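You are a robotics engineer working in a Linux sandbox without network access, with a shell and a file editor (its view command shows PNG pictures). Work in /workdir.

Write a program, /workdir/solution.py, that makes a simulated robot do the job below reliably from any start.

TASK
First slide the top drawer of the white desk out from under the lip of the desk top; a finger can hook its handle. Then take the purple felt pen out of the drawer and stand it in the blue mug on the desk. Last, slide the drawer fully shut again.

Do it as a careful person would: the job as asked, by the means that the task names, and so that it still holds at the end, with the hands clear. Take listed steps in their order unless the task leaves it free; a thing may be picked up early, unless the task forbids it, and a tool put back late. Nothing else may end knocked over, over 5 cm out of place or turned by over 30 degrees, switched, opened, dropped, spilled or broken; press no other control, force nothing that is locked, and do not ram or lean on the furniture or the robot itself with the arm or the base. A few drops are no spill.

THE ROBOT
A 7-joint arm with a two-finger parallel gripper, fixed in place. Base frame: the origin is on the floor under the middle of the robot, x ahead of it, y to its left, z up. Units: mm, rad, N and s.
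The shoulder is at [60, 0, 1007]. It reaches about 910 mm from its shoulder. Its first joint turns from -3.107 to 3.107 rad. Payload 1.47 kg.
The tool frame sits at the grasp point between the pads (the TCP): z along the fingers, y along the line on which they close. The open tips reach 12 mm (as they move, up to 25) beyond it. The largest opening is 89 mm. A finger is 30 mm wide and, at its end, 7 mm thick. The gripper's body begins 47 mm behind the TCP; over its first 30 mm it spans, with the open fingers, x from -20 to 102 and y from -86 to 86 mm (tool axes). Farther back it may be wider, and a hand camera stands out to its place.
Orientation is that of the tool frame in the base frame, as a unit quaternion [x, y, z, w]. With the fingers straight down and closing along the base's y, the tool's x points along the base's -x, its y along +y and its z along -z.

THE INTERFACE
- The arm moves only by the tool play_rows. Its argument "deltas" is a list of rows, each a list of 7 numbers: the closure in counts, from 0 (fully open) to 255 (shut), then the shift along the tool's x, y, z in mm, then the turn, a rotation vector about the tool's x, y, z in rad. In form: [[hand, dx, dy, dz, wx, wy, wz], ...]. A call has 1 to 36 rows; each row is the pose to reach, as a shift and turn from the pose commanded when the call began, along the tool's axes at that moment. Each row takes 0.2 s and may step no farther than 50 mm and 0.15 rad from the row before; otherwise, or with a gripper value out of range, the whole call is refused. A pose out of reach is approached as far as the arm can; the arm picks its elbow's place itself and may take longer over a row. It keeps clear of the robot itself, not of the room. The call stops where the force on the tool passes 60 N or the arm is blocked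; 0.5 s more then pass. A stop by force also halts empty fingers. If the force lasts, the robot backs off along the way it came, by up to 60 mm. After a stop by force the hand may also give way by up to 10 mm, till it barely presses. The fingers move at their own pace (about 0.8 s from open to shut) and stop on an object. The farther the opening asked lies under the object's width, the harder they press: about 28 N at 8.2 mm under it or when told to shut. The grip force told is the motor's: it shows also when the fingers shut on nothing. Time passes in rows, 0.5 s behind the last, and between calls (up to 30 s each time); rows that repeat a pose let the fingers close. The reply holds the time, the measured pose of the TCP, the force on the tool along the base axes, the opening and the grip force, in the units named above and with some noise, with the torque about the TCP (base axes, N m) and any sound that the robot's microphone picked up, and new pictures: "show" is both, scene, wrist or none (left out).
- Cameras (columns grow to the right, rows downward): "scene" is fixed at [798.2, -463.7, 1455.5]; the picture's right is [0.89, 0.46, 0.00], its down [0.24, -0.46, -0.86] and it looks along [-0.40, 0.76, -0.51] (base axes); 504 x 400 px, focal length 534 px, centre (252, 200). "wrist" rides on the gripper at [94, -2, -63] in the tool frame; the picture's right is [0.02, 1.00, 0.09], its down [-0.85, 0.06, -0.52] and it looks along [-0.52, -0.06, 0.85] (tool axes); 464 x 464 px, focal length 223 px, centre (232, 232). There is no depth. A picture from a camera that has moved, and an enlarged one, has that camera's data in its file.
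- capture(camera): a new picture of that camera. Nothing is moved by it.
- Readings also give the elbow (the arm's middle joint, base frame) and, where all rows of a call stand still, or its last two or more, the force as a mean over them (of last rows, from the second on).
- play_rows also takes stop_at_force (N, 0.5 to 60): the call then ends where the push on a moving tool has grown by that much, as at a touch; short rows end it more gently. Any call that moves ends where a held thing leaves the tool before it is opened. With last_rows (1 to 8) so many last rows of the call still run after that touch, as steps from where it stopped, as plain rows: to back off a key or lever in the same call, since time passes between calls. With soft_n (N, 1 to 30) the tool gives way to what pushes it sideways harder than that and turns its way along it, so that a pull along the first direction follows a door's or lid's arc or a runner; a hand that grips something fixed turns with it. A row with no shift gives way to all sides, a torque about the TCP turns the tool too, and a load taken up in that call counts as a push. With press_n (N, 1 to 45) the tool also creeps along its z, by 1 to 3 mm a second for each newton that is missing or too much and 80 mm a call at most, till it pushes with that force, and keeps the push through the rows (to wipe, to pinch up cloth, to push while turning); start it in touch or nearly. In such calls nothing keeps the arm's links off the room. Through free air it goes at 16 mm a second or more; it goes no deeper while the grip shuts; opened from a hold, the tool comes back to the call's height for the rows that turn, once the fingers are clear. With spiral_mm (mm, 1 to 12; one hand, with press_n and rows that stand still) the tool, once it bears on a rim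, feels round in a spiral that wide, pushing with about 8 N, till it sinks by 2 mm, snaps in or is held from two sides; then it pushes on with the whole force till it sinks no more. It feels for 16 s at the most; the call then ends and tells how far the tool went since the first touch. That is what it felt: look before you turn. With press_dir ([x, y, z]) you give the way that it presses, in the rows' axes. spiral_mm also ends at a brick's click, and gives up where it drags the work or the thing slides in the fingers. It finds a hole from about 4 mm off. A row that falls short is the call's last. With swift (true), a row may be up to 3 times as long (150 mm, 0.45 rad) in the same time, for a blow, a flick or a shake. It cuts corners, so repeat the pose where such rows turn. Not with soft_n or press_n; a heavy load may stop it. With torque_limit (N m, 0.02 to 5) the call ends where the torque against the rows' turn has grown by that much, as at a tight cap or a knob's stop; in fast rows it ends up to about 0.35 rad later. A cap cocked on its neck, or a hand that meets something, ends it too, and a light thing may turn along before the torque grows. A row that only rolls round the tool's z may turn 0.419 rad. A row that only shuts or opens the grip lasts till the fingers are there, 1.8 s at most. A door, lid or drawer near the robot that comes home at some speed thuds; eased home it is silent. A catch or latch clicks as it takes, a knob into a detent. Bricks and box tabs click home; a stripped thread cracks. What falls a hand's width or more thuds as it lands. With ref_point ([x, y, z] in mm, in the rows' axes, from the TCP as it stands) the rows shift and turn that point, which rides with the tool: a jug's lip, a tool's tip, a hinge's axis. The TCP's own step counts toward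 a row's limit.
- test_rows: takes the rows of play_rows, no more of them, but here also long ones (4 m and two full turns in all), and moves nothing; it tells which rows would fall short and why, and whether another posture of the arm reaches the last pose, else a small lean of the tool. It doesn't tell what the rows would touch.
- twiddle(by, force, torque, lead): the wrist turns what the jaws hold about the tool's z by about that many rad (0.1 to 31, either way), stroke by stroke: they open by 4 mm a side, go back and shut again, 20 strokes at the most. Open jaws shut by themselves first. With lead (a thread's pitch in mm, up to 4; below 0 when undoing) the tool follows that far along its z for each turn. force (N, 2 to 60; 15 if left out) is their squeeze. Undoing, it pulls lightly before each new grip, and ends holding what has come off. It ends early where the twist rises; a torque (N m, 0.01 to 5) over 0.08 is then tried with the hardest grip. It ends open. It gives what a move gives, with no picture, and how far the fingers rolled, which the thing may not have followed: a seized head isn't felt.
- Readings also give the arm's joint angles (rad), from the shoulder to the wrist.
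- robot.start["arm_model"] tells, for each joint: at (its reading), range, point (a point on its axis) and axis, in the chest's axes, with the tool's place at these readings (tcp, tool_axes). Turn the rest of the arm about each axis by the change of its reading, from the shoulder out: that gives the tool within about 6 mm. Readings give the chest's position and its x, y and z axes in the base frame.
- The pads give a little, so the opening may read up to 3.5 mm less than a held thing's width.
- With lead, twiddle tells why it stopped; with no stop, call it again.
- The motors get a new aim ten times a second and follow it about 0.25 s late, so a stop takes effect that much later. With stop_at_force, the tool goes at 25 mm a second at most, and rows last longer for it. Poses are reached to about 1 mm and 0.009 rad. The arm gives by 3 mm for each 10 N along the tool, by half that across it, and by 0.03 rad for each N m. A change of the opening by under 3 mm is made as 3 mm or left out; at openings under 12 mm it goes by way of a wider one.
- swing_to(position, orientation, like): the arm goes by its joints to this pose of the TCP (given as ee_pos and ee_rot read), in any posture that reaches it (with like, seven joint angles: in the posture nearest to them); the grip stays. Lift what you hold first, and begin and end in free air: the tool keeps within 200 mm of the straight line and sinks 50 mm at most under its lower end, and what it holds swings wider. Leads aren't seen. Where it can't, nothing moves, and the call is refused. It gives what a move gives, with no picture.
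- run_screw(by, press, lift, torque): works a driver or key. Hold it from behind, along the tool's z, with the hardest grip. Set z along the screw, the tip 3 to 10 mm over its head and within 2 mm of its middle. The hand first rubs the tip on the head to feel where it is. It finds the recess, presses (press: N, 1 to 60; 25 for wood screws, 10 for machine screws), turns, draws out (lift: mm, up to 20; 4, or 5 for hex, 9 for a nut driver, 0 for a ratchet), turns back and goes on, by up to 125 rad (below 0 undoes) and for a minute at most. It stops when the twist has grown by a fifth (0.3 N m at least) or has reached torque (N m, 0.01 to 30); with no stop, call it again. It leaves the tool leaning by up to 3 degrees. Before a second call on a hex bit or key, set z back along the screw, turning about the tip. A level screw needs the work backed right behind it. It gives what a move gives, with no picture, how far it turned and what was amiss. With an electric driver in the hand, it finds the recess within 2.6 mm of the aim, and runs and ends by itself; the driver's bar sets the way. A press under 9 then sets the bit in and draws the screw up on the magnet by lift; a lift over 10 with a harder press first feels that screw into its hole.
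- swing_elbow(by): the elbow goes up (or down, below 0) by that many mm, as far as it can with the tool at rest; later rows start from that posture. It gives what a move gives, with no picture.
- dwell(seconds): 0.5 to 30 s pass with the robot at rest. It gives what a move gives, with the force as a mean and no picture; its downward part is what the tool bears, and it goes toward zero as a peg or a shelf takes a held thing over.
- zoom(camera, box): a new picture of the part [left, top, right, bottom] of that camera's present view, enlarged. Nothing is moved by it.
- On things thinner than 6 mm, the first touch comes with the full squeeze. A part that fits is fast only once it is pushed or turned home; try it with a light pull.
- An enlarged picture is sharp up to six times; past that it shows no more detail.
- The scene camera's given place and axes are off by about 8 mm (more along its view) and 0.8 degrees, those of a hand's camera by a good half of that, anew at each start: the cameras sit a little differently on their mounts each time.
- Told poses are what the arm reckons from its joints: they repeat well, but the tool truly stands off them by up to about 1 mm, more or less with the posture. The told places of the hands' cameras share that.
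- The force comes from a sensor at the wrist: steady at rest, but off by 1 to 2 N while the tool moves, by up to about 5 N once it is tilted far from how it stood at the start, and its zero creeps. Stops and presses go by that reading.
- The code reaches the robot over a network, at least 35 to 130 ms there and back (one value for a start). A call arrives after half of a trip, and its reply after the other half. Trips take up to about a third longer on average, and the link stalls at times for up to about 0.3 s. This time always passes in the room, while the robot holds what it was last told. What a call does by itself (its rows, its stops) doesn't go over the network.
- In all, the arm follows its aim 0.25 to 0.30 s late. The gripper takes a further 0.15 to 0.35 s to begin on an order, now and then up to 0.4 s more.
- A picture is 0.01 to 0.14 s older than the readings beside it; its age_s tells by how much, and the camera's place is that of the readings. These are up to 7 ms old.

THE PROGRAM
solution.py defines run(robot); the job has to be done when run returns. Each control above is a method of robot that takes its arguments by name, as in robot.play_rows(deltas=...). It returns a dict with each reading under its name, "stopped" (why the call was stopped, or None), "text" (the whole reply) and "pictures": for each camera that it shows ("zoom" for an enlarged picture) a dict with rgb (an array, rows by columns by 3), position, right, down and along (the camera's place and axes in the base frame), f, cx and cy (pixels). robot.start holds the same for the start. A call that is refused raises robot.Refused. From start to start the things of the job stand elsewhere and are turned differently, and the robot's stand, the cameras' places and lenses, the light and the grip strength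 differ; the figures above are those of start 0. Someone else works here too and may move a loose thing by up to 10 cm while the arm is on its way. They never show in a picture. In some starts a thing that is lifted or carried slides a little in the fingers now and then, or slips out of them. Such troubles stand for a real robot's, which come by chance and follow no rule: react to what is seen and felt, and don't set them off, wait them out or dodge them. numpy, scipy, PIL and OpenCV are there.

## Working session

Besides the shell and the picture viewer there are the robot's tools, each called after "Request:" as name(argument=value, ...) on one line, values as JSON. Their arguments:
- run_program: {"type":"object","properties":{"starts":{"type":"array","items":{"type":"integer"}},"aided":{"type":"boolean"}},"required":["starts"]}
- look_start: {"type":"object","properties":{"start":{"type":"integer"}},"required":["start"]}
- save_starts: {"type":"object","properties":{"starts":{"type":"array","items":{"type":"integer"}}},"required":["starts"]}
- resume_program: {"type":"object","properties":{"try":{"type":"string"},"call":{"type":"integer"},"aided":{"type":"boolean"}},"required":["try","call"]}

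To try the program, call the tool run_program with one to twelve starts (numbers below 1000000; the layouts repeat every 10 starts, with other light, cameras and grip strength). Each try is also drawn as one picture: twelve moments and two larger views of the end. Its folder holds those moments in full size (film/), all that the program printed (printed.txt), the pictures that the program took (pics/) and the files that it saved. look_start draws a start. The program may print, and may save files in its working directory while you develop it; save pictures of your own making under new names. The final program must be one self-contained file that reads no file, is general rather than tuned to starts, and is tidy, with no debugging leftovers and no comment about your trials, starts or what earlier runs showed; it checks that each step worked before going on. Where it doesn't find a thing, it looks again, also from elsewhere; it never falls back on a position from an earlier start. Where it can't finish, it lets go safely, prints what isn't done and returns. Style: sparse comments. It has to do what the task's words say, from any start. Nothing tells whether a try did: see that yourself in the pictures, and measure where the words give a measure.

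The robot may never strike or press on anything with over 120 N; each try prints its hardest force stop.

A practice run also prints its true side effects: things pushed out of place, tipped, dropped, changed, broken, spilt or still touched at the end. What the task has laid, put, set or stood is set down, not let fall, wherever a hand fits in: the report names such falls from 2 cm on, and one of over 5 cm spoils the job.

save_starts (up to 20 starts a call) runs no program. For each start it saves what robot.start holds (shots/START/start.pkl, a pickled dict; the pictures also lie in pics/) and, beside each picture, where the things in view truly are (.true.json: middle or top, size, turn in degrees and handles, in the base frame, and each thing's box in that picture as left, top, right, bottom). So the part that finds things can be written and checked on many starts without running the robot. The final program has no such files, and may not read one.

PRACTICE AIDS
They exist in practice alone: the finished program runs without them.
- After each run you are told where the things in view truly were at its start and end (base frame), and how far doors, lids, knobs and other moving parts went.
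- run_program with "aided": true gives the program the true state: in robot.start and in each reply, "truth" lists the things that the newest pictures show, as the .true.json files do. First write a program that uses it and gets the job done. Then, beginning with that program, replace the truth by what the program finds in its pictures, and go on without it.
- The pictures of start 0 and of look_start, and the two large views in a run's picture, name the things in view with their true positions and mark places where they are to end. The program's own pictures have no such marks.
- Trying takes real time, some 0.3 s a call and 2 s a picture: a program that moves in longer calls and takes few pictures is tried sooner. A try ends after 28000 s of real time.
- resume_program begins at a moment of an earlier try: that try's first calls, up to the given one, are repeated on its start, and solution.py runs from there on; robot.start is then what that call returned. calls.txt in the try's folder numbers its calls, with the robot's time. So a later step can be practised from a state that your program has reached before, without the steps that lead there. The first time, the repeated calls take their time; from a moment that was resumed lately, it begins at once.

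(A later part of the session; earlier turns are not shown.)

```bash
cd /workdir && ls && cat build.sh && cat src/a_base.py src/b_arm.py
```

```text
build.sh
dev
pics
runs
shots
solution.py
src
start0
#!/bin/bash
# dev build keeps the log lines; final build strips them
cd /workdir
python - "$1" <<'P'
import glob,sys,re
s='\n\n'.join(open(f).read() for f in sorted(glob.glob('src/*.py')))
if sys.argv[1]=='final': s=''.join(l for l in s.splitlines(True) if not re.match(r'\s*log\(',l))
else: s+=open('dev/z_log.py').read()+(open(sys.argv[1]).read() if sys.argv[1] else '')
compile(s,'solution.py','exec'); open('solution.py','w').write(s)
P
"""Open the desk's top drawer, stand the purple felt pen in the blue mug, shut the drawer."""
import contextlib
import itertools
from types import SimpleNamespace

import cv2
import numpy as np
from scipy import ndimage
from scipy.optimize import least_squares, minimize
from scipy.spatial.transform import Rotation

EX, EY, EZ = np.eye(3)

# The desk's shape in its own frame: x to the right of the drawer's middle,
# y inward from the shut drawer's face, z up from the desk top.
TOP_LEFT, TOP_RIGHT, TOP_FRONT, TOP_BACK, TOP_THICK = -227.0, 1200.0, -3.0, 615.5, 20.5
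FRONT_HALF, FRONT_THICK, FRONT_TOP, FRONT_BOTTOM = 225.0, 16.0, -28.0, -261.0
BOX_HALF, BOX_TOP, BOX_FLOOR, BOX_FRONT, BOX_BACK = 188.0, -60.0, -236.0, 27.0, 460.0
HANDLE_HALF, HANDLE_OUT, HANDLE_TOP, HANDLE_BOTTOM = 125.0, 18.3, -39.7, -63.7
DRAWER_TRAVEL = 365.0
CLUTTER_HEIGHT = 55.0
FLOOR_LAMP = ((-393, 352, -760), 135, 1200)
KEEP_OUT = [((540, 280, 0), (TOP_RIGHT, TOP_BACK, 280)),     # laptop
            ((250, -1000, -800), (1000, -250, -70)),         # chair
            ((400, -1200, -800), (1100, -620, 400)),         # its back
            ((-2000, TOP_BACK, -800), (2000, 2000, 2000))]   # wall

MUG_RADIUS, MUG_HEIGHT, MUG_FLOOR, MUG_HANDLE_REACH = 39.0, 95.0, 8.0, 78.0
PEN_LENGTH, PEN_RADIUS, CAP_LENGTH = 136.0, 5.5, 38.0

MAX_GAP, PEN_GAP, RELEASE_GAP = 88.8, 24.0, 19.0
FINGER_HALF = 15.0
THINNEST_HOLD = 4.0
ROBOT_STAND = ((-140, -130, 0), (160, 220, 740))
ROBOT_MAST = ((-100, 170, 0), 30, 2000)


class Failed(Exception):
    """A step that could not be done."""


class Missed(Failed):
    """A step that is worth another go after a new look."""


def unit(v):
    v = np.asarray(v, float)
    return v / np.linalg.norm(v, axis=-1, keepdims=True)


def turn(axis, degrees):
    return Rotation.from_rotvec(unit(axis) * np.radians(degrees)).as_matrix()


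def frame(z, x):
    z = unit(z)
    x = unit(x - np.dot(x, z) * z)
    return np.column_stack([x, np.cross(z, x), z])


def heading(degrees):
    return turn(EZ, degrees) @ EX


def tip_reach(gap):
    """How far the fingertips stand beyond the TCP."""
    return float(np.interp(gap, [0, 20, 40, 60, 75, MAX_GAP], [24.6, 24.6, 23.3, 20.4, 16.9, 12.4]))


class Desk:
    def __init__(self, origin, yaw, opening=0.0):
        self.origin = np.array(origin, float)
        self.yaw = float(yaw)
        self.opening = float(opening)
        self.axes = turn(EZ, yaw)
        self.right, self.inward = self.axes[:, 0], self.axes[:, 1]

    def world(self, points):
        return np.asarray(points, float) @ self.axes.T + self.origin

    def local(self, points):
        return (np.asarray(points, float) - self.origin) @ self.axes
# ---------------------------------------------------------------- arm and room

class Arm:
    """Kinematics for whole batches of postures."""

    def __init__(self, start):
        model = start["arm_model"]
        chest, axes = np.array(start["chest position"]), np.array(start["chest axes"]).T
        self.at = np.array(model["at"])
        self.low, self.high = np.array(model["range"]).T
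        self.points = np.array(model["point"]) @ axes.T + chest
        self.axes = unit(np.array(model["axis"]) @ axes.T)
        self.tcp = axes @ model["tcp"] + chest
        self.tool = Rotation.from_matrix(axes @ np.array(model["tool_axes"]).T).as_matrix()
        self.skew = [np.cross(np.eye(3), axis) for axis in self.axes]
        self.shoulder = self.points[0]

    def forward(self, q):
        """TCP, tool axes, joint points and joint axes."""
        rot, shift = np.tile(np.eye(3), (len(q), 1, 1)), np.zeros((len(q), 3))
        points, axes = [], []
        for point, axis, skew, angle in zip(self.points, self.axes, self.skew, (q - self.at).T):
            points.append(rot @ point + shift)
            axes.append(rot @ axis)
            angle = angle[:, None, None]
            rot = rot @ (np.eye(3) + np.sin(angle) * skew + (1 - np.cos(angle)) * (skew @ skew))
            shift = points[-1] - rot @ point
        return rot @ self.tcp + shift, rot @ self.tool, np.stack(points, 1), np.stack(axes, 1)

    def follow(self, pos, rot, q, rounds=8, upright=0):
        """Postures near q for these poses, and each one's room to the joint limits (-1: no posture)."""
        q = np.array(q, float)
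        for step in range(rounds + 1):
            tcp, tool, points, axes = self.forward(q)
            twist = Rotation.from_matrix(rot @ tool.transpose(0, 2, 1)).as_rotvec()
            miss = np.hstack([(pos - tcp) / 300, twist])
            if step == rounds:
                break
            jac = np.concatenate([np.cross(axes, tcp[:, None] - points) / 300, axes], 2)
            normal = jac @ jac.transpose(0, 2, 1) + 3e-4 * np.eye(7)
            pull = jac @ miss[:, :, None]
            if step < upright:
                normal[:, 2, 2] += 0.05
                pull[:, 2, 0] -= 0.05 * q[:, 2]
            change = np.linalg.solve(normal, pull)[:, :, 0]
            q += change / np.maximum(1, abs(change).max(1, keepdims=True) / 0.4)
            if step < upright:
                q[:, 6] = (q[:, 6] + np.pi) % (2 * np.pi) - np.pi
                q[:, 3] = np.clip(q[:, 3], 0.5, self.high[3])
        room = np.minimum(q - self.low, self.high - q).min(1)
        room = np.minimum(room, q[:, 3] - 0.5)
        return q, np.where(np.linalg.norm(miss, axis=1) < 4e-3, room, -1.0)

    def solve(self, pos, rot):
        """Elbow-up postures for these poses."""
        seed = np.tile([0, 0.3, 0, 1.7, 0, 1.1, 0.0], (len(pos), 1))
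        seed[:, 0] = np.arctan2(pos[:, 1] - self.shoulder[1], pos[:, 0] - self.shoulder[0])
        rest = self.forward(seed)[1].transpose(0, 2, 1) @ rot
        seed[:, 6] = np.arctan2(rest[:, 1, 0] - rest[:, 0, 1], rest[:, 0, 0] + rest[:, 1, 1])
        return self.follow(pos, rot, seed, rounds=26, upright=22)

    def balls(self, q, gap):
        """Centres and radii of balls that cover the hand and wrist, and the rest of the arm."""
        tcp, tool, points, axes = self.forward(q)
        shape = hand_shape(gap)
        hand = tcp[:, None] + shape[:, :3] @ tool.transpose(0, 2, 1)
        elbow, wrist, along, side = points[:, 3], points[:, 5], axes[:, 4], -axes[:, 5]
        near = [wrist, wrist + 42 * side, (wrist + tcp - 247 * tool[:, :, 2]) / 2, wrist - 55 * along + 42 * side]
        far = [wrist - 115 * along + 25 * side, wrist - 180 * along, wrist - 250 * along,
               elbow, elbow - 70 * axes[:, 3], (points[:, 1] + points[:, 2]) / 2]
        return ((np.concatenate([hand, np.stack(near, 1)], 1), np.r_[shape[:, 3], 48, 48, 46, 44]),
                (np.stack(far, 1), np.array([50, 50, 62, 62, 62, 70.0])))

    def own_distance(self, points):
        """Distance to the arm's own column and shoulder."""
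        column = post_distance(points, self.shoulder * [1, 1, 0], 65, self.shoulder[2])
        return np.minimum(column, np.linalg.norm(points - self.shoulder, axis=-1) - 115)


def hand_shape(gap):
    """Balls (x, y, z, radius) in the tool frame; the fingertips are left out."""
    balls = [(98, 0, -74, 24), (65, 0, -102, 12), (-40, 0, -90, 23), (-40, 0, -114, 23)]
    balls += [(0, 0, z, 41) for z in (-130, -160, -190, -220, -255)]
    for side in (-1, 1):
        balls += [(0, side * 30, -64, 27), (0, side * 24, -92, 33), (0, side * 16, -125, 37),
                  (0, side * (gap / 2 + 31), -62 - gap / 8, 13),
                  (0, side * (gap / 2 + 8), tip_reach(gap) - 55, 15)]
    return np.array(balls, float)


def box_distance(points, low, high):
    out = np.maximum(np.array(low) - points, points - np.array(high))
    return np.linalg.norm(np.maximum(out, 0), axis=-1) + np.minimum(out.max(-1), 0)


def post_distance(points, foot, radius, height):
    side = np.linalg.norm(points[..., :2] - foot[:2], axis=-1) - radius
    above = abs(points[..., 2] - foot[2] - height / 2) - height / 2
    return np.hypot(np.maximum(side, 0), np.maximum(above, 0)) + np.minimum(np.maximum(side, above), 0)


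def stand_distance(points):
    return box_distance(points, *ROBOT_STAND)


class Room:
    """What the arm, and the pen that it may hold, have to keep clear of."""

    def __init__(self, arm):
        self.arm = arm
        self.desk = None
        self.mug = None
        self.clutter = CLUTTER_HEIGHT

    def distance(self, points, opening=None, floors=True):
        if self.desk is None:
            return points[..., 2] - 880
        p = self.desk.local(points)
        face = -(self.desk.opening if opening is None else opening)
        boxes = [((TOP_LEFT, TOP_FRONT, -TOP_THICK), (TOP_RIGHT, TOP_BACK, 0)),
                 ((-FRONT_HALF, face, FRONT_BOTTOM), (FRONT_HALF, face + FRONT_THICK, FRONT_TOP)),
                 ((-BOX_HALF, face, FRONT_BOTTOM), (BOX_HALF, face + BOX_FRONT, BOX_TOP)),
                 ((-HANDLE_HALF, face - HANDLE_OUT, HANDLE_BOTTOM), (HANDLE_HALF, face, HANDLE_TOP)),
                 ((-BOX_HALF - 16, face, FRONT_BOTTOM), (-BOX_HALF, 0, BOX_TOP)),
                 ((BOX_HALF, face, FRONT_BOTTOM), (BOX_HALF + 16, 0, BOX_TOP)),
                 ((TOP_LEFT, 0, -800), (-BOX_HALF, TOP_BACK, 0)),
                 ((BOX_HALF, 0, -800), (TOP_RIGHT, TOP_BACK, 0)),
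                 *KEEP_OUT]
        if floors:
            boxes += [((-BOX_HALF, face, FRONT_BOTTOM), (BOX_HALF, TOP_BACK, BOX_FLOOR + 2 * PEN_RADIUS)),
                      ((TOP_LEFT + 15, 15, -5), (TOP_RIGHT, TOP_BACK, self.clutter))]
        found = [box_distance(p, low, high) for low, high in boxes]
        found += [post_distance(p, *FLOOR_LAMP), post_distance(points, *ROBOT_MAST), stand_distance(points)]
        if self.mug is not None:
            found.append(post_distance(points, self.mug, MUG_RADIUS, MUG_HEIGHT))
            if floors:
                found.append(post_distance(points, self.mug, MUG_HANDLE_REACH, MUG_HEIGHT - 8))
        return np.min(found, 0)

    def clearance(self, q, gap, opening=None):
        (hand, hand_radii), (links, link_radii) = self.arm.balls(q, gap)
        points, radii = np.concatenate([hand, links], 1), np.r_[hand_radii, link_radii]
        own = self.arm.own_distance(hand) - hand_radii
        return np.minimum((self.distance(points, opening) - radii).min(1), own.min(1))

    def trace(self, path, rot, gap, openings=None, first=0):
        """Along straight paths: first and last postures, least joint room, least clearance from a point on."""
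        start, room = self.arm.solve(path[0], rot)
        q, clear = start, np.inf
        for i, pos in enumerate(path):
            last, (q, left) = q, self.arm.follow(pos, rot, q, rounds=5)
            room = np.where(abs(q - last).max(1) < 0.7, np.minimum(room, left), -1.0)
            if i >= first:
                clear = np.minimum(clear, self.clearance(q, gap, None if openings is None else openings[i]))
        return start, q, room, clear

    def overhang(self, points):
        """How far points are from having the desk or the drawer under them."""
        p = self.desk.local(points)[..., :2]
        return np.maximum(0, np.minimum(box_distance(p, (TOP_LEFT + 60, 40), (TOP_RIGHT, TOP_BACK)),
                                        box_distance(p, (-140, 70 - self.desk.opening), (140, 100))))


class Router:
    """Finds a way through free air between two postures. `extra` are balls that ride with the tool."""

    def __init__(self, room, gap, extra, carrying):
        self.room, self.arm = room, room.arm
        self.gap, self.extra, self.carrying = gap, extra, carrying
        self.known = {}

    def stops_near(self, q):
        pos, rot = self.arm.forward(q[None])[:2]
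        outward = unit((pos[0] - self.arm.shoulder) * [1, 1, 0])
        shifts = np.array([up * EZ + out * outward for up in (0, 70, 150, 260) for out in (0, -90, 90, 180)])[1:]
        stops, room = self.arm.follow(pos + shifts, rot, np.tile(q, (len(shifts), 1)), rounds=12)
        return [q, *stops[room > 0.03], np.array([q[0], -0.3, 0, 1.9, 0, 1.55, q[6]])]

    def cost(self, a, b):
        cost = abs(b - a).max() + 0.5 * np.linalg.norm((b - a)[:4]) + 0.2 * (a is not b)
        if self.carrying:
            cost += self.room.overhang(self.arm.forward(np.linspace(a, b, 9))[0]).max() / 40
        return cost

    def clearances(self, a, b):
        key = (a.tobytes(), b.tobytes())
            q = np.linspace(a, b, 2 + int(max(abs(b - a).max() / 0.08, abs(b - a)[:4].max() / 0.03)))
            tcp, tool = self.arm.forward(q)[:2]
            points = tcp[:, None] + self.extra[:, :3] @ tool.transpose(0, 2, 1)
            free = np.minimum(self.room.distance(points), self.arm.own_distance(points)) - self.extra[:, 3]
            self.known[key] = q, np.minimum(self.room.clearance(q, self.gap), free.min(1))

    def route(self, start, goal):
        def passes(a, b, margin):
            q, clear = self.clearances(a, b)
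            near_ends = [self.clearances(end, end)[1][0] - 2 + 2.5 * margin * abs(q - end).max(1)
                         for end in (start, goal)]
            return (clear >= np.minimum(margin, np.minimum(*near_ends))).all()

        pairs = sorted(itertools.product(self.stops_near(start), self.stops_near(goal)),
                       key=lambda pair: self.cost(start, pair[0]) + self.cost(*pair) + self.cost(pair[1], goal))
        for margin, (a, b) in itertools.product((30, 15, 5), pairs):
            if passes(start, a, margin) and passes(b, goal, margin) and passes(a, b, margin):
                return [stop for stop in (a, b) if stop is not start and stop is not goal] + [goal]
        raise Failed("there is no clear way for the arm")


class Hand:
    """Moves the tool and keeps track of the commanded pose."""

    def __init__(self, robot, room):
        self.robot, self.room, self.arm = robot, room, room.arm
        self.closure = 0
        self.held = None
        self.note(robot.start)
        self.aim, self.aim_rot = self.pos, self.rot

    def note(self, reply):
        self.pos = np.array(reply["ee_pos"], float)
        self.rot = Rotation.from_quat(reply["ee_rot"]).as_matrix()
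        self.q = np.array(reply["joint angles"], float)
        self.force = np.array(reply["ft_force"], float)
        self.gap = float(reply["finger_gap"])
        return reply

    def line(self, pos, rot=None, step=25.0, touch=None):
        """Move in a straight line; tells whether the move was stopped on the way."""
        pos, rot = np.asarray(pos, float), self.aim_rot if rot is None else rot
        options = {} if touch is None else {"stop_at_force": touch}
        while True:
            way = pos - self.aim
            twist = Rotation.from_matrix(self.aim_rot.T @ rot).as_rotvec()
            count = max(1, int(np.ceil(max(np.linalg.norm(way) / step, np.linalg.norm(twist) / 0.1))))
            shares = np.arange(1, min(count, 36) + 1) / count
            rows = [[self.closure, *(share * np.r_[way @ self.aim_rot, twist]).tolist()] for share in shares]
            reply = self.note(self.robot.play_rows(deltas=rows, **options))
            if "out of reach" in reply["text"]:
                self.aim, self.aim_rot = self.pos, self.rot
                raise Failed("a pose is out of the arm's reach")
            share = shares[-1]
            if reply["stopped"]:
                share = (self.pos - self.aim) @ way / max(way @ way, 1.0)
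            self.aim = self.aim + share * way
            self.aim_rot = self.aim_rot @ Rotation.from_rotvec(np.clip(share, 0, 1) * twist).as_matrix()
            self.check_hold()
            if reply["stopped"] or count <= 36:
                return bool(reply["stopped"])

    def check_hold(self):
        if self.held is not None and self.gap < THINNEST_HOLD:
            self.held = None
            raise Missed("the pen slipped out of the fingers")

    def shift(self, way, **options):
        return self.line(self.aim + way, **options)

    def rest(self, rows=2):
        self.note(self.robot.play_rows(deltas=[[self.closure, 0, 0, 0, 0, 0, 0]] * rows))

    def grip(self, gap):
        closure = int(round(np.clip(255 * (1 - gap / MAX_GAP), 0, 255)))
        if closure != self.closure:
            self.closure = closure
            self.rest(3)

    def release(self):
        self.held = None
        self.grip(RELEASE_GAP)

    def swing(self, q, depth=2):
        pos, rot = (value[0] for value in self.arm.forward(q[None])[:2])
        try:
            reply = self.note(self.robot.swing_to(
                position=pos.tolist(), orientation=Rotation.from_matrix(rot).as_quat().tolist(), like=q.tolist()))
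        except self.robot.Refused as refusal:
            if depth == 0:
                raise Failed(f"the arm can't swing there: {refusal}") from None
            self.swing((self.q + q) / 2, depth - 1)
            self.swing(q, depth - 1)
            return
        self.aim, self.aim_rot = (self.pos, self.rot) if reply["stopped"] else (pos, rot)
        self.check_hold()
        if reply["stopped"]:
            raise Failed(reply["stopped"])

    def travel(self, q):
        extra = [(0, side * (self.gap / 2 + 5), tip_reach(self.gap) - 10, 18) for side in (-1, 1)]
        if self.held is not None:
            extra += [(*point, 10) for point in self.held.points(8)]
        for posture in Router(self.room, self.gap, np.array(extra), self.held is not None).route(self.q, q):
            self.swing(posture)
```

```bash
cd /workdir && cat src/f_plan.py src/g_job.py
```

```text
# ---------------------------------------------------------------- choosing poses

HOOK_HEIGHT, HOOK_SEAT, HOOK_DEPTH = -64.0, 116.0, 5.0
HOVER = 38.0


def free_travel(desk):
    """How far the drawer can come out before it nears its stop or the robot's stand."""
    x = np.linspace(-FRONT_HALF, FRONT_HALF, 91)
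    outline = np.column_stack([x, -HANDLE_OUT * (abs(x) <= HANDLE_HALF), np.full(len(x), -100)])
    for opening in np.arange(60, DRAWER_TRAVEL):
        if stand_distance(desk.world(outline - (opening + 7) * EY)).min() < 8:
            return opening
    return DRAWER_TRAVEL


def cheapest(cost, allowed):
    return int(np.argmin(np.where(allowed, cost, np.inf))) if allowed.any() else None


def comfort(joint_room, clear):
    return np.minimum(joint_room, 0.5) + 0.4 * np.sqrt(np.clip(clear, 0, 16))


def hook_pose(desk, end, tilt, slant, flip):
    """Tool axes for hooking the handle from one end, and the way from the TCP to the hooking corner."""
    along, (tilt, slant) = -end * desk.right, np.radians([tilt, slant])
    ahead = along * np.cos(slant) + desk.inward * np.sin(slant)
    aside = along * np.sin(slant) - desk.inward * np.cos(slant)
    z, upper = ahead * np.sin(tilt) - EZ * np.cos(tilt), ahead * np.cos(tilt) + EZ * np.sin(tilt)
    return frame(z, flip * upper), tip_reach(MAX_GAP) * z + FINGER_HALF * upper - MAX_GAP / 2 * aside


def plan_hook(room, wanted):
    desk = room.desk
    options = np.array(list(itertools.product((-1, 1), (45, 35, 55), (45, 52), (1, -1))))
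    end, tilt, slant, flip = options.T
    rot, corner = (np.array(column) for column in zip(*(hook_pose(desk, *option) for option in options)))
    aside = 24 * end[:, None] * desk.right
    for goal in np.arange(wanted, desk.opening + 10, -15):
        openings = np.linspace(desk.opening, goal, 7)
        pull = [desk.world(np.outer(end, HOOK_SEAT * EX) + [0, -opening - 6, HOOK_HEIGHT]) - corner
                for opening in openings]
        path = [pull[0] + aside - 40 * desk.inward + 30 * EZ, *pull, pull[-1] + aside, pull[-1] + aside + 70 * EZ]
        q, _, joint_room, clear = room.trace(path, rot, MAX_GAP, [openings[0], *openings, goal, goal])
        cost = abs(tilt - 45) / 100 + abs(slant - 45) / 50 - np.minimum(joint_room, 0.5)
        best = cheapest(cost, (joint_room > 0.12) & (clear > 3))
        if best is not None:
            return SimpleNamespace(end=end[best], corner=corner[best], q=q[best], goal=goal)
    return None


def finger_points(gap):
    """Points on the fingers' outer edges."""
    tip = tip_reach(gap)
    sections = [(7, tip), *((15, z) for z in np.arange(tip - 8, tip - 40, -5)), (22, tip - 40), (22, tip - 48)]
    return np.array([(x * FINGER_HALF, y * (gap / 2 + thick), z)
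                     for thick, z in sections for x in (-1, 1) for y in (-1, 1)])


def plan_push(room, wanted):
    """Shut fingers that slide the drawer by its front: inward from outside it, or outward from inside."""
    desk, points = room.desk, finger_points(0)
    sense = 1 if wanted < desk.opening else -1
    rot, place, cost = [], [], []
    for x, tilt, lean, roll in itertools.product((0, -80, 80, -155, 155), (45, 30, 60, 12), (0, -25, 25), range(4)):
        axes = turn(EX, sense * tilt) @ turn(EY, lean) @ frame(-EZ, heading(90 * roll))
        offsets = points @ axes.T
        first = offsets[np.argmax(sense * offsets[:8, 1])]
        on_handle = sense > 0 and abs(x) < HANDLE_HALF
        touch = (x, -HANDLE_OUT, -53) if on_handle else (x, 0 if sense > 0 else FRONT_THICK, -48)
        rot.append(desk.axes @ axes)
        place.append(touch - first * [0, 1, 1] - axes[0, 2] * tip_reach(0) * EX)
        cost.append(abs(x) / 500 + abs(tilt - 45) / 150 + abs(lean) / 150 + 0.15 * (roll % 2 == 0))
    rot, place = np.array(rot), desk.world(place)
    for goal in np.arange(wanted, desk.opening, sense * 40):
        openings = np.linspace(desk.opening, goal, 7)
        push = [place - opening * desk.inward for opening in openings]
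        before, after = push[0] - sense * 9 * desk.inward, push[-1] - sense * 20 * desk.inward
        path = [before + 60 * EZ, before, *push, after, after + 60 * EZ]
        q, _, joint_room, clear = room.trace(path, rot, 0, [openings[0]] * 2 + [*openings] + [goal] * 2)
        fits = stand_distance(before[:, None] + points @ rot.transpose(0, 2, 1)).min(1) > 3
        best = cheapest(cost - np.minimum(joint_room, 0.5), (joint_room > 0.12) & (clear > 4) & fits)
        if best is not None:
            return SimpleNamespace(q=q[best], before=before[best], start=push[0][best], end=push[-1][best],
                                   way=sense * desk.inward, goal=goal)
    return None


def plan_insertion(room, held, q_now):
    """The pose in which the held pen stands on the mug's floor, or as near it as the rim lets the fingers go."""
    top, foot = held.points(2)
    own = frame(foot - top, EZ)
    rot, pos, above, cost = [], [], [], []
    for azimuth, lean, aside in itertools.product(range(0, 360, 15), (8, 16, 24), (0, -10, 10)):
        axes = frame(-EZ, heading(azimuth)) @ turn(EY, -lean) @ turn(EX, aside)
        slope = axes[:, 2] / -axes[2, 2] + EZ
        rot.append(axes @ own.T)
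        centred = room.mug - rot[-1] @ foot
        pos.append(centred + MUG_FLOOR * EZ + unit(slope) * max(6, 87 * np.linalg.norm(slope) - 19))
        above.append(centred + (MUG_HEIGHT + 25) * EZ)
        cost.append(abs(lean - 14) / 40 + abs(aside) / 60)
    rot, pos, above = np.array(rot), np.array(pos), np.array(above)
    fingers = pos[:, None] + finger_points(RELEASE_GAP) @ rot.transpose(0, 2, 1) - room.mug
    within = np.maximum(MUG_RADIUS - 9 - np.linalg.norm(fingers[..., :2], axis=2), 0)
    drop = np.maximum(MUG_HEIGHT + 3 - fingers[..., 2] - 5 * within, 0).max(1)
    pos = pos + np.outer(drop, EZ)
    away = pos - 40 * rot[:, :, 2] + 12 * EZ
    q, _, joint_room, clear = room.trace([above, (above + pos) / 2, pos, away, away + 70 * EZ], rot, RELEASE_GAP)
    cost = cost + (drop / 14) ** 2 + drop / 40 - np.minimum(joint_room, 0.5) - np.minimum(clear, 25) / 80
    best = cheapest(cost + 0.04 * abs(q - q_now).max(1), (joint_room > 0.1) & (clear > 3) & (drop < 35))
    if best is None:
        return None
    return SimpleNamespace(q=q[best], above=above[best], pos=pos[best], drop=drop[best], cost=cost[best])


def segment_distance(points, pen):
    along = np.clip((points - pen.head) @ pen.axis, 0, PEN_LENGTH)
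    return np.linalg.norm(points - pen.head - along[..., None] * pen.axis, axis=-1)


def grasp_pose(pen, by_cap, inset, tilt, roll, camera):
    """Fingertips on the ground astride the pen, tilted toward its long end; and the pen in the tool's frame."""
    along = pen.axis if by_cap else -pen.axis
    end = pen.points(2)[0 if by_cap else 1]
    sin, cos = np.sin(np.radians(tilt)), np.cos(np.radians(tilt))
    up = turn(along, roll) @ EZ
    z, forward = along * sin - up * cos, along * cos + up * sin
    depth = PEN_RADIUS - (PEN_GAP / 2 + 5) * abs(np.sin(np.radians(roll))) + 2 * FINGER_HALF * min(sin, 0)
    heel = end + inset * along - depth * up
    pos, rot = heel + FINGER_HALF * forward - tip_reach(PEN_GAP) * z, frame(z, camera * forward)
    return pos, rot, Pen((end - pos) @ rot, along @ rot)


def plan_grasp(room, pen, others, q_now):
    """The grasp that fits in, lets the pen out and suits the mug best, with its way in and out."""
    desk = room.desk
    options = np.array(list(itertools.product((1, 0), (7, 18, 29, 41, 53), (12, 0, 22, 32, -10),
                                              (0, -4, 4, -8, 8), (1, -1))))
    pos, rot, held = (np.array(column) for column in zip(*(grasp_pose(pen, *option) for option in options)))
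    _, _, joint_room, clear = room.trace([pos + 200 * EZ, pos + 100 * EZ, pos], rot, PEN_GAP, first=2)
    tips = np.array(list(itertools.product((-15, 0, 15), (-22, -13, 13, 22), [tip_reach(PEN_GAP) - 4])))
    tips = pos[:, None] + tips @ rot.transpose(0, 2, 1)
    crowding = sum(np.maximum(PEN_RADIUS + 6 - segment_distance(tips, other).min(1), 0) for other in others)
    by_cap, inset, tilt, roll, camera = options.T
    cost = 0.25 * (1 - by_cap) + abs(tilt - 12) / 60 + (roll / 9) ** 2 + 0.3 * (camera < 0) + crowding / 6
    to_mug = {}
    fitting = np.flatnonzero((joint_room > 0.08) & (clear > 1))
    for i in fitting:
        key = (inset[i], tilt[i], camera[i])
        if key not in to_mug:
            to_mug[key] = plan_insertion(room, held[i], q_now)
        cost[i] += np.inf if to_mug[key] is None else to_mug[key].cost
    fitting = fitting[np.argsort((cost - comfort(joint_room, clear))[fitting])[:60]]
    if not len(fitting):
        return None

    x, _, z = desk.local(pen.points(3)[1])
    in_drawer = z < BOX_TOP
    sidesteps = list(itertools.product((0, -40 * np.sign(x)), (0, -35, -70, -120, 35), [HOVER + 25]))
    sidesteps = np.array(sidesteps if in_drawer else sidesteps[:1]) @ desk.axes.T
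    index, aside = np.repeat(fitting, len(sidesteps)), np.tile(sidesteps, (len(fitting), 1))
    top = aside + (205 if in_drawer else 70) * EZ
    lifts = [*np.linspace(top, aside, 11), *np.linspace(aside, [HOVER * EZ] * len(aside), 5)[1:]]
    path = [pos[index] + lift for lift in (*lifts, HOVER / 2 * EZ, 0)]
    q, _, joint_room, clear = room.trace(path, rot[index], PEN_GAP)
    wide = room.trace(path[:11:2], rot[index], PEN_GAP)[3]
    pen_clear = np.array([room.distance(pen.points(8) + lift[:, None], floors=False).min(1) for lift in lifts])
    cost = (cost[index] - comfort(joint_room, clear) - np.minimum(np.minimum(wide, pen_clear[:11].min(0)), 35) / 100
            + np.linalg.norm(aside[:, :2], axis=1) / 1500)
    allowed = (joint_room > 0.08) & (clear > 1) & (pen_clear.min(0) > min(18, pen_clear[-1, 0] - 1))
    best = cheapest(cost, allowed & np.isfinite(cost))
    if best is None:
        return None
    return SimpleNamespace(option=options[index[best]], q=q[best], aside=aside[best], top=top[best], clear=clear[best])
# ---------------------------------------------------------------- the job

class Job:
    def __init__(self, robot):
        self.room = Room(Arm(robot.start))
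        self.hand = Hand(robot, self.room)
        self.eyes = Eyes(robot, self.hand)
        self.way_back = None

    @property
    def desk(self):
        return self.room.desk

    def looks(self, *places):
        """Pictures for pairs of target and eye in the desk's frame, as far as the arm gets there."""
        for target, eye in places:
            view = self.eyes.look(self.desk.world(target), self.desk.world(eye))
            if view is not None:
                yield view

    def find_desk(self):
        views = [self.eyes.first]
        for swing in (0, 50, -100):
            views += self.eyes.look_round(swing)
            self.room.desk, share = rough_desk(views, self.eyes.scene())
            if share > 0.45:
                near = list(self.looks(((0, 100, 0), (0, -130, 340)), ((-50, -20, -60), (-140, -220, 230)),
                                       ((50, -20, -60), (150, -220, 230))))
                views += near
                self.room.desk, share = exact_desk(self.desk, views, near)
                if near and share > 0.7:
                    self.room.mug, self.eyes.margin = find_mug(views, self.desk), 1.5
                    return
            self.room.desk = None
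        raise Failed("the desk was not found")

    def locate_mug(self):
        places = [((x, y, 40), (x, y - 230, 300)) for y in (150, 400) for x in (0, 350)]
        if self.room.mug is not None:
            mug, home = self.desk.local([self.room.mug, self.room.arm.shoulder])
            places.insert(0, (mug + 50 * EZ, mug + 220 * unit((home - mug) * [1, 1, 0]) + 330 * EZ))
        for view in self.looks(*places):
            found = find_mug([view], self.desk)
            if found is not None:
                self.room.mug = found
                return
        raise Failed("the blue mug was not found")

    # ------------------------------------------------------------ the drawer

    def measure_opening(self, low, high):
        face = -self.desk.opening
        self.desk.opening = high
        views = list(self.looks(*[((x / 3, face, -80), (x, face - 170, 250)) for x in (-110, 110)]))
        self.desk.opening = DeskEdges().opening(self.desk, views, low, high) if views else -face

    def pull(self, hook):
        """Slip a fingertip's corner under the handle from its end and pull; tells whether it stayed in."""
        hand, desk = self.hand, self.desk
        along = -hook.end * desk.right

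        def beside(out):
            return desk.world((hook.end * (HANDLE_HALF + 15), -desk.opening - out, HOOK_HEIGHT)) - hook.corner

        def corner():
            return desk.local(hand.pos + hook.corner)

        hand.grip(MAX_GAP)
        hand.travel(hook.q)
        hand.line(beside(14))
        hand.rest()
        unloaded = hand.force
        hand.line(beside(0), step=1.5, touch=3)
        hand.shift(-2 * desk.inward)
        hooked = hand.shift(34 * along, step=1.5, touch=7)
        log('seat', hooked, corner(), hand.force - unloaded)
        hand.shift(4 * along, step=2)
        for stroke, length in enumerate([8, 8, 12, 20, 40] + [60] * 10):
            desk.opening = -corner()[1] - HOOK_DEPTH
            force = hand.force - unloaded
            push, drag = -force @ along, force @ desk.inward
            log('pull', corner(), force @ desk.axes)
            hooked = hooked and push > 1 and abs(corner()[0]) > HOOK_SEAT - 10
            if not hooked or desk.opening > hook.goal - 3:
                break
            # The slanted finger stays in only while it is pressed in about as hard as it pulls.
            press = np.clip(0.45 * (min(7 + 0.8 * drag, 30) - push) + 2 * (stroke < 2), -2, 6)
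            hooked = not hand.shift(press * along - min(length, hook.goal - desk.opening) * desk.inward,
                                    step=5 if stroke < 4 else 10)
        hand.line(hand.pos, step=5)
        hand.shift(-24 * along, step=5)
        hand.shift(70 * EZ)
        return hooked

    def open_drawer(self):
        self.find_desk()
        log('desk', self.desk.origin, self.desk.yaw, self.desk.opening, self.room.mug)
        desk, wanted = self.desk, free_travel(self.desk)
        for _ in range(4):
            hook = plan_hook(self.room, wanted)
            if hook is None:
                break
            before = desk.opening
            if self.pull(hook):
                break
            self.measure_opening(max(before - 20, 0), min(desk.opening + 60, wanted + 12))
            if desk.opening > 90:
                self.slide(wanted)
        if desk.opening < min(150, wanted - 15):
            raise Failed("the drawer did not come out")

    def slide(self, wanted):
        """Move the drawer toward this opening with shut fingers."""
        hand, desk = self.hand, self.desk
        push = plan_push(self.room, wanted)
        if push is None:
            return False
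        hand.grip(0)
        hand.travel(push.q)
        hand.line(push.before, step=12)
        hand.rest()
        unloaded = hand.force
        hand.line(push.start, step=3)
        length = (push.end - push.start) @ push.way
        for done, step in ((min(25, length - 12), 4), (length - 35, 10), (length - 12, 4)):
            if done > (hand.aim - push.start) @ push.way and hand.line(push.start + done * push.way, step=step):
                break
            log('push', (push.end - hand.pos) @ push.way, (hand.force - unloaded) @ desk.axes)
        left = (push.end - hand.pos) @ push.way
        if push.goal > 0:
            hand.shift(left * push.way, step=3)
        else:
            self.press_home(push, unloaded)
        desk.opening = max(push.goal + (push.end - hand.pos) @ desk.inward, 0)
        hand.line(hand.pos - 20 * push.way, step=6)
        hand.shift(60 * EZ)
        return True

    def press_home(self, push, unloaded):
        hand = self.hand
        for _ in range(12):
            before, force_before = hand.pos, hand.force
            left = (push.end - hand.pos) @ push.way
            hand.shift(np.clip(left - 5, 5, 15) * push.way, step=1.5 if left > 10 else 0.5)
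            log('home', (push.end - hand.pos) @ push.way, (hand.force - unloaded) @ self.desk.axes)
            stands = (hand.pos - before) @ push.way < 1.5 and (force_before - hand.force) @ push.way > 3
            if (stands and (push.end - hand.pos) @ push.way < 3) or (unloaded - hand.force) @ push.way > 44:
                return

    def shut_drawer(self):
        for _ in range(4):
            if not self.slide(0):
                break
            if self.desk.opening < 10:
                self.measure_opening(-4, 40)
                log('measured', self.desk.opening)
                if self.desk.opening < 3:
                    return
        raise Failed("the drawer did not shut")

    # ------------------------------------------------------------ the pen

    def pens_in(self, view, in_drawer):
        desk = self.desk
        if in_drawer:
            return lying_pens(view, desk, (-BOX_HALF - 12, FRONT_THICK - desk.opening),
                              (BOX_HALF + 12, BOX_BACK - desk.opening), BOX_FLOOR)
        return lying_pens(view, desk, (TOP_LEFT - 10, -10), (600, TOP_BACK), 0)

    def find_pen(self):
        """The purple pen and the others round it, in the drawer or else on the desk."""
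        out = self.desk.opening
        floor = np.array([0, 190 - out, BOX_FLOOR])
        drawer = [(floor, (0, -0.6 * out, 150)), (floor + [-80, 60, 0], (90, -0.8 * out, 110)),
                  (floor + [80, 60, 0], (-90, -0.8 * out, 110)), (floor - 100 * EY, (0, -0.3 * out, 170))]
        top = [((x, y, 0), (x, y - 70, 330)) for x, y in ((60, 140), (280, 140), (200, 380), (-60, 330))]
        for in_drawer, places in ((True, drawer), (False, top)):
            for view in self.looks(*places):
                pens = self.pens_in(view, in_drawer)
                for pen in pens:
                    if pen.purple:
                        return pen, [other for other in pens if other is not pen]
        return None, []

    def pen_again(self, pen):
        """The pen as the hand's camera shows it from here."""
        view, middle = self.eyes.settled(), self.desk.local(pen.points(3)[1])
        for seen in lying_pens(view, self.desk, middle[:2] - 190, middle[:2] + 190, middle[2] - PEN_RADIUS):
            if seen.purple:
                log('again', (seen.points(2) - pen.points(2)) @ self.desk.axes)
                if np.linalg.norm(seen.points(2) - pen.points(2), axis=1).max() > 9:
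                    raise Missed("the pen has moved")
                return seen
        return pen

    def pick(self, pen, grasp):
        hand = self.hand
        hand.grip(PEN_GAP)
        hand.travel(grasp.q)
        pen = self.pen_again(pen)
        pos, rot, held = grasp_pose(pen, *grasp.option)
        way_out = [pos + grasp.top]
        try:
            for lift in (grasp.aside, HOVER * EZ, 5 * EZ):
                if hand.line(pos + lift, rot, step=5, touch=8):
                    raise Missed("the hand met something on its way to the pen")
                way_out.insert(0, pos + lift)
                if lift[2] == HOVER and cap_missing(self.eyes.settled(), pen):
                    raise Missed("the pen has moved")
            for gap in (PEN_GAP, 15) if grasp.option[3] else (PEN_GAP,):
                hand.grip(gap)
                hand.line(pos - 9 * EZ, step=1, touch=3)
                log('floor', hand.pos - pos, hand.gap, hand.force)
            hand.grip(0)
            log('gripped', hand.gap, hand.force)
            if not THINNEST_HOLD < hand.gap < 14:
                hand.grip(PEN_GAP)
                raise Missed("the fingers did not get the pen")
            hand.held, self.way_back = held, (grasp.q, rot, way_out)
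            log('view', self.eyes.wrist() and 0)
        finally:
            for place in way_out:
                hand.line(place, step=12)
        log('view', self.eyes.settled() and 0, hand.gap)

    def put_back(self):
        hand, (q, rot, way_out) = self.hand, self.way_back
        hand.travel(q)
        passed = list(itertools.takewhile(lambda place: not hand.line(place, rot, step=5, touch=5), way_out[::-1]))
        hand.release()
        for place in passed[::-1]:
            hand.line(place, step=12)

    def lower_into_mug(self, insertion, sure):
        """Lower the held pen till it bears on the mug's floor; tells whether it is seen or felt to be inside."""
        hand = self.hand
        hand.travel(insertion.q)
        log('hover', self.eyes.settled() and 0, hand.gap)
        stuck = all(hand.line(insertion.pos + 12 * EZ, step=4, touch=force) for force in (2.5, 3.5))
        touched = stuck or hand.line(insertion.pos - 3 * EZ, step=1, touch=2)
        log('down', stuck, touched, hand.pos - insertion.pos, hand.force, hand.gap)
        if hand.pos[2] - insertion.pos[2] + insertion.drop > 42:
            return False
        view = self.eyes.settled()
        if view.pos[2] < hand.pos[2]:
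            return wall_hides_shaft(view, self.room.mug, hand.held) or (sure and touched)
        return touched or sure

    def stand_in_mug(self):
        hand, room = self.hand, self.room
        for attempt in range(3):
            before = room.mug
            self.locate_mug()
            insertion = plan_insertion(room, hand.held, hand.q)
            log('insertion', room.mug, insertion)
            if insertion is None:
                break
            if self.lower_into_mug(insertion, sure=attempt > 0 and np.linalg.norm(room.mug - before) < 6):
                hand.release()
                hand.shift(-40 * hand.aim_rot[:, 2] + 12 * EZ, step=6)
                hand.shift(70 * EZ)
                return
            hand.line(insertion.above, step=10)
        self.put_back()
        raise Missed("held that way, the pen did not go into the mug")

    def pen_stands_in_mug(self):
        mug, home = self.desk.local([self.room.mug, self.room.arm.shoulder])
        homeward = unit((home - mug) * [1, 1, 0])
        places = [(mug + 80 * EZ, mug + 70 * turn(EZ, angle) @ homeward + 330 * EZ) for angle in (-50, 50)]
        return any(shaft_in_mug(view, self.room.mug) > 0.6 for view in self.looks(*places))

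    def move_pen(self):
        if self.room.mug is None:
            self.locate_mug()
        for _ in range(8):
            pen, others = self.find_pen()
            grasp = pen and plan_grasp(self.room, pen, others, self.hand.q)
            log('pen', pen and self.desk.local(pen.points(2)), grasp)
            if grasp is None:
                if self.desk.opening < free_travel(self.desk) - 10 and self.slide(free_travel(self.desk)):
                    continue
                raise Failed("the purple pen was not found" if pen is None else "the hand does not fit round the pen")
            self.way_back = None
            try:
                self.pick(pen, grasp)
                self.stand_in_mug()
            except Missed as miss:
                print(f"Looking again: {miss}.")
            if self.way_back and self.pen_stands_in_mug():
                return
        raise Failed("the pen could not be brought to the mug")

    def let_go(self):
        with contextlib.suppress(Failed, self.hand.robot.Refused):
            if self.hand.held is not None:
                self.put_back()
            self.hand.line(self.hand.pos + 80 * EZ, step=5, touch=8)


def run(robot):
    job = Job(robot)

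    def attempt(step, undone):
        try:
            step()
        except (Failed, robot.Refused) as trouble:
            log(traceback.format_exc())
            job.let_go()
            print(f"Not done: {undone} ({trouble}).")
            return False
        return True

    if attempt(job.open_drawer, "opening the drawer and the steps after it"):
        attempt(job.move_pen, "standing the pen in the mug")
        attempt(job.shut_drawer, "shutting the drawer")
```

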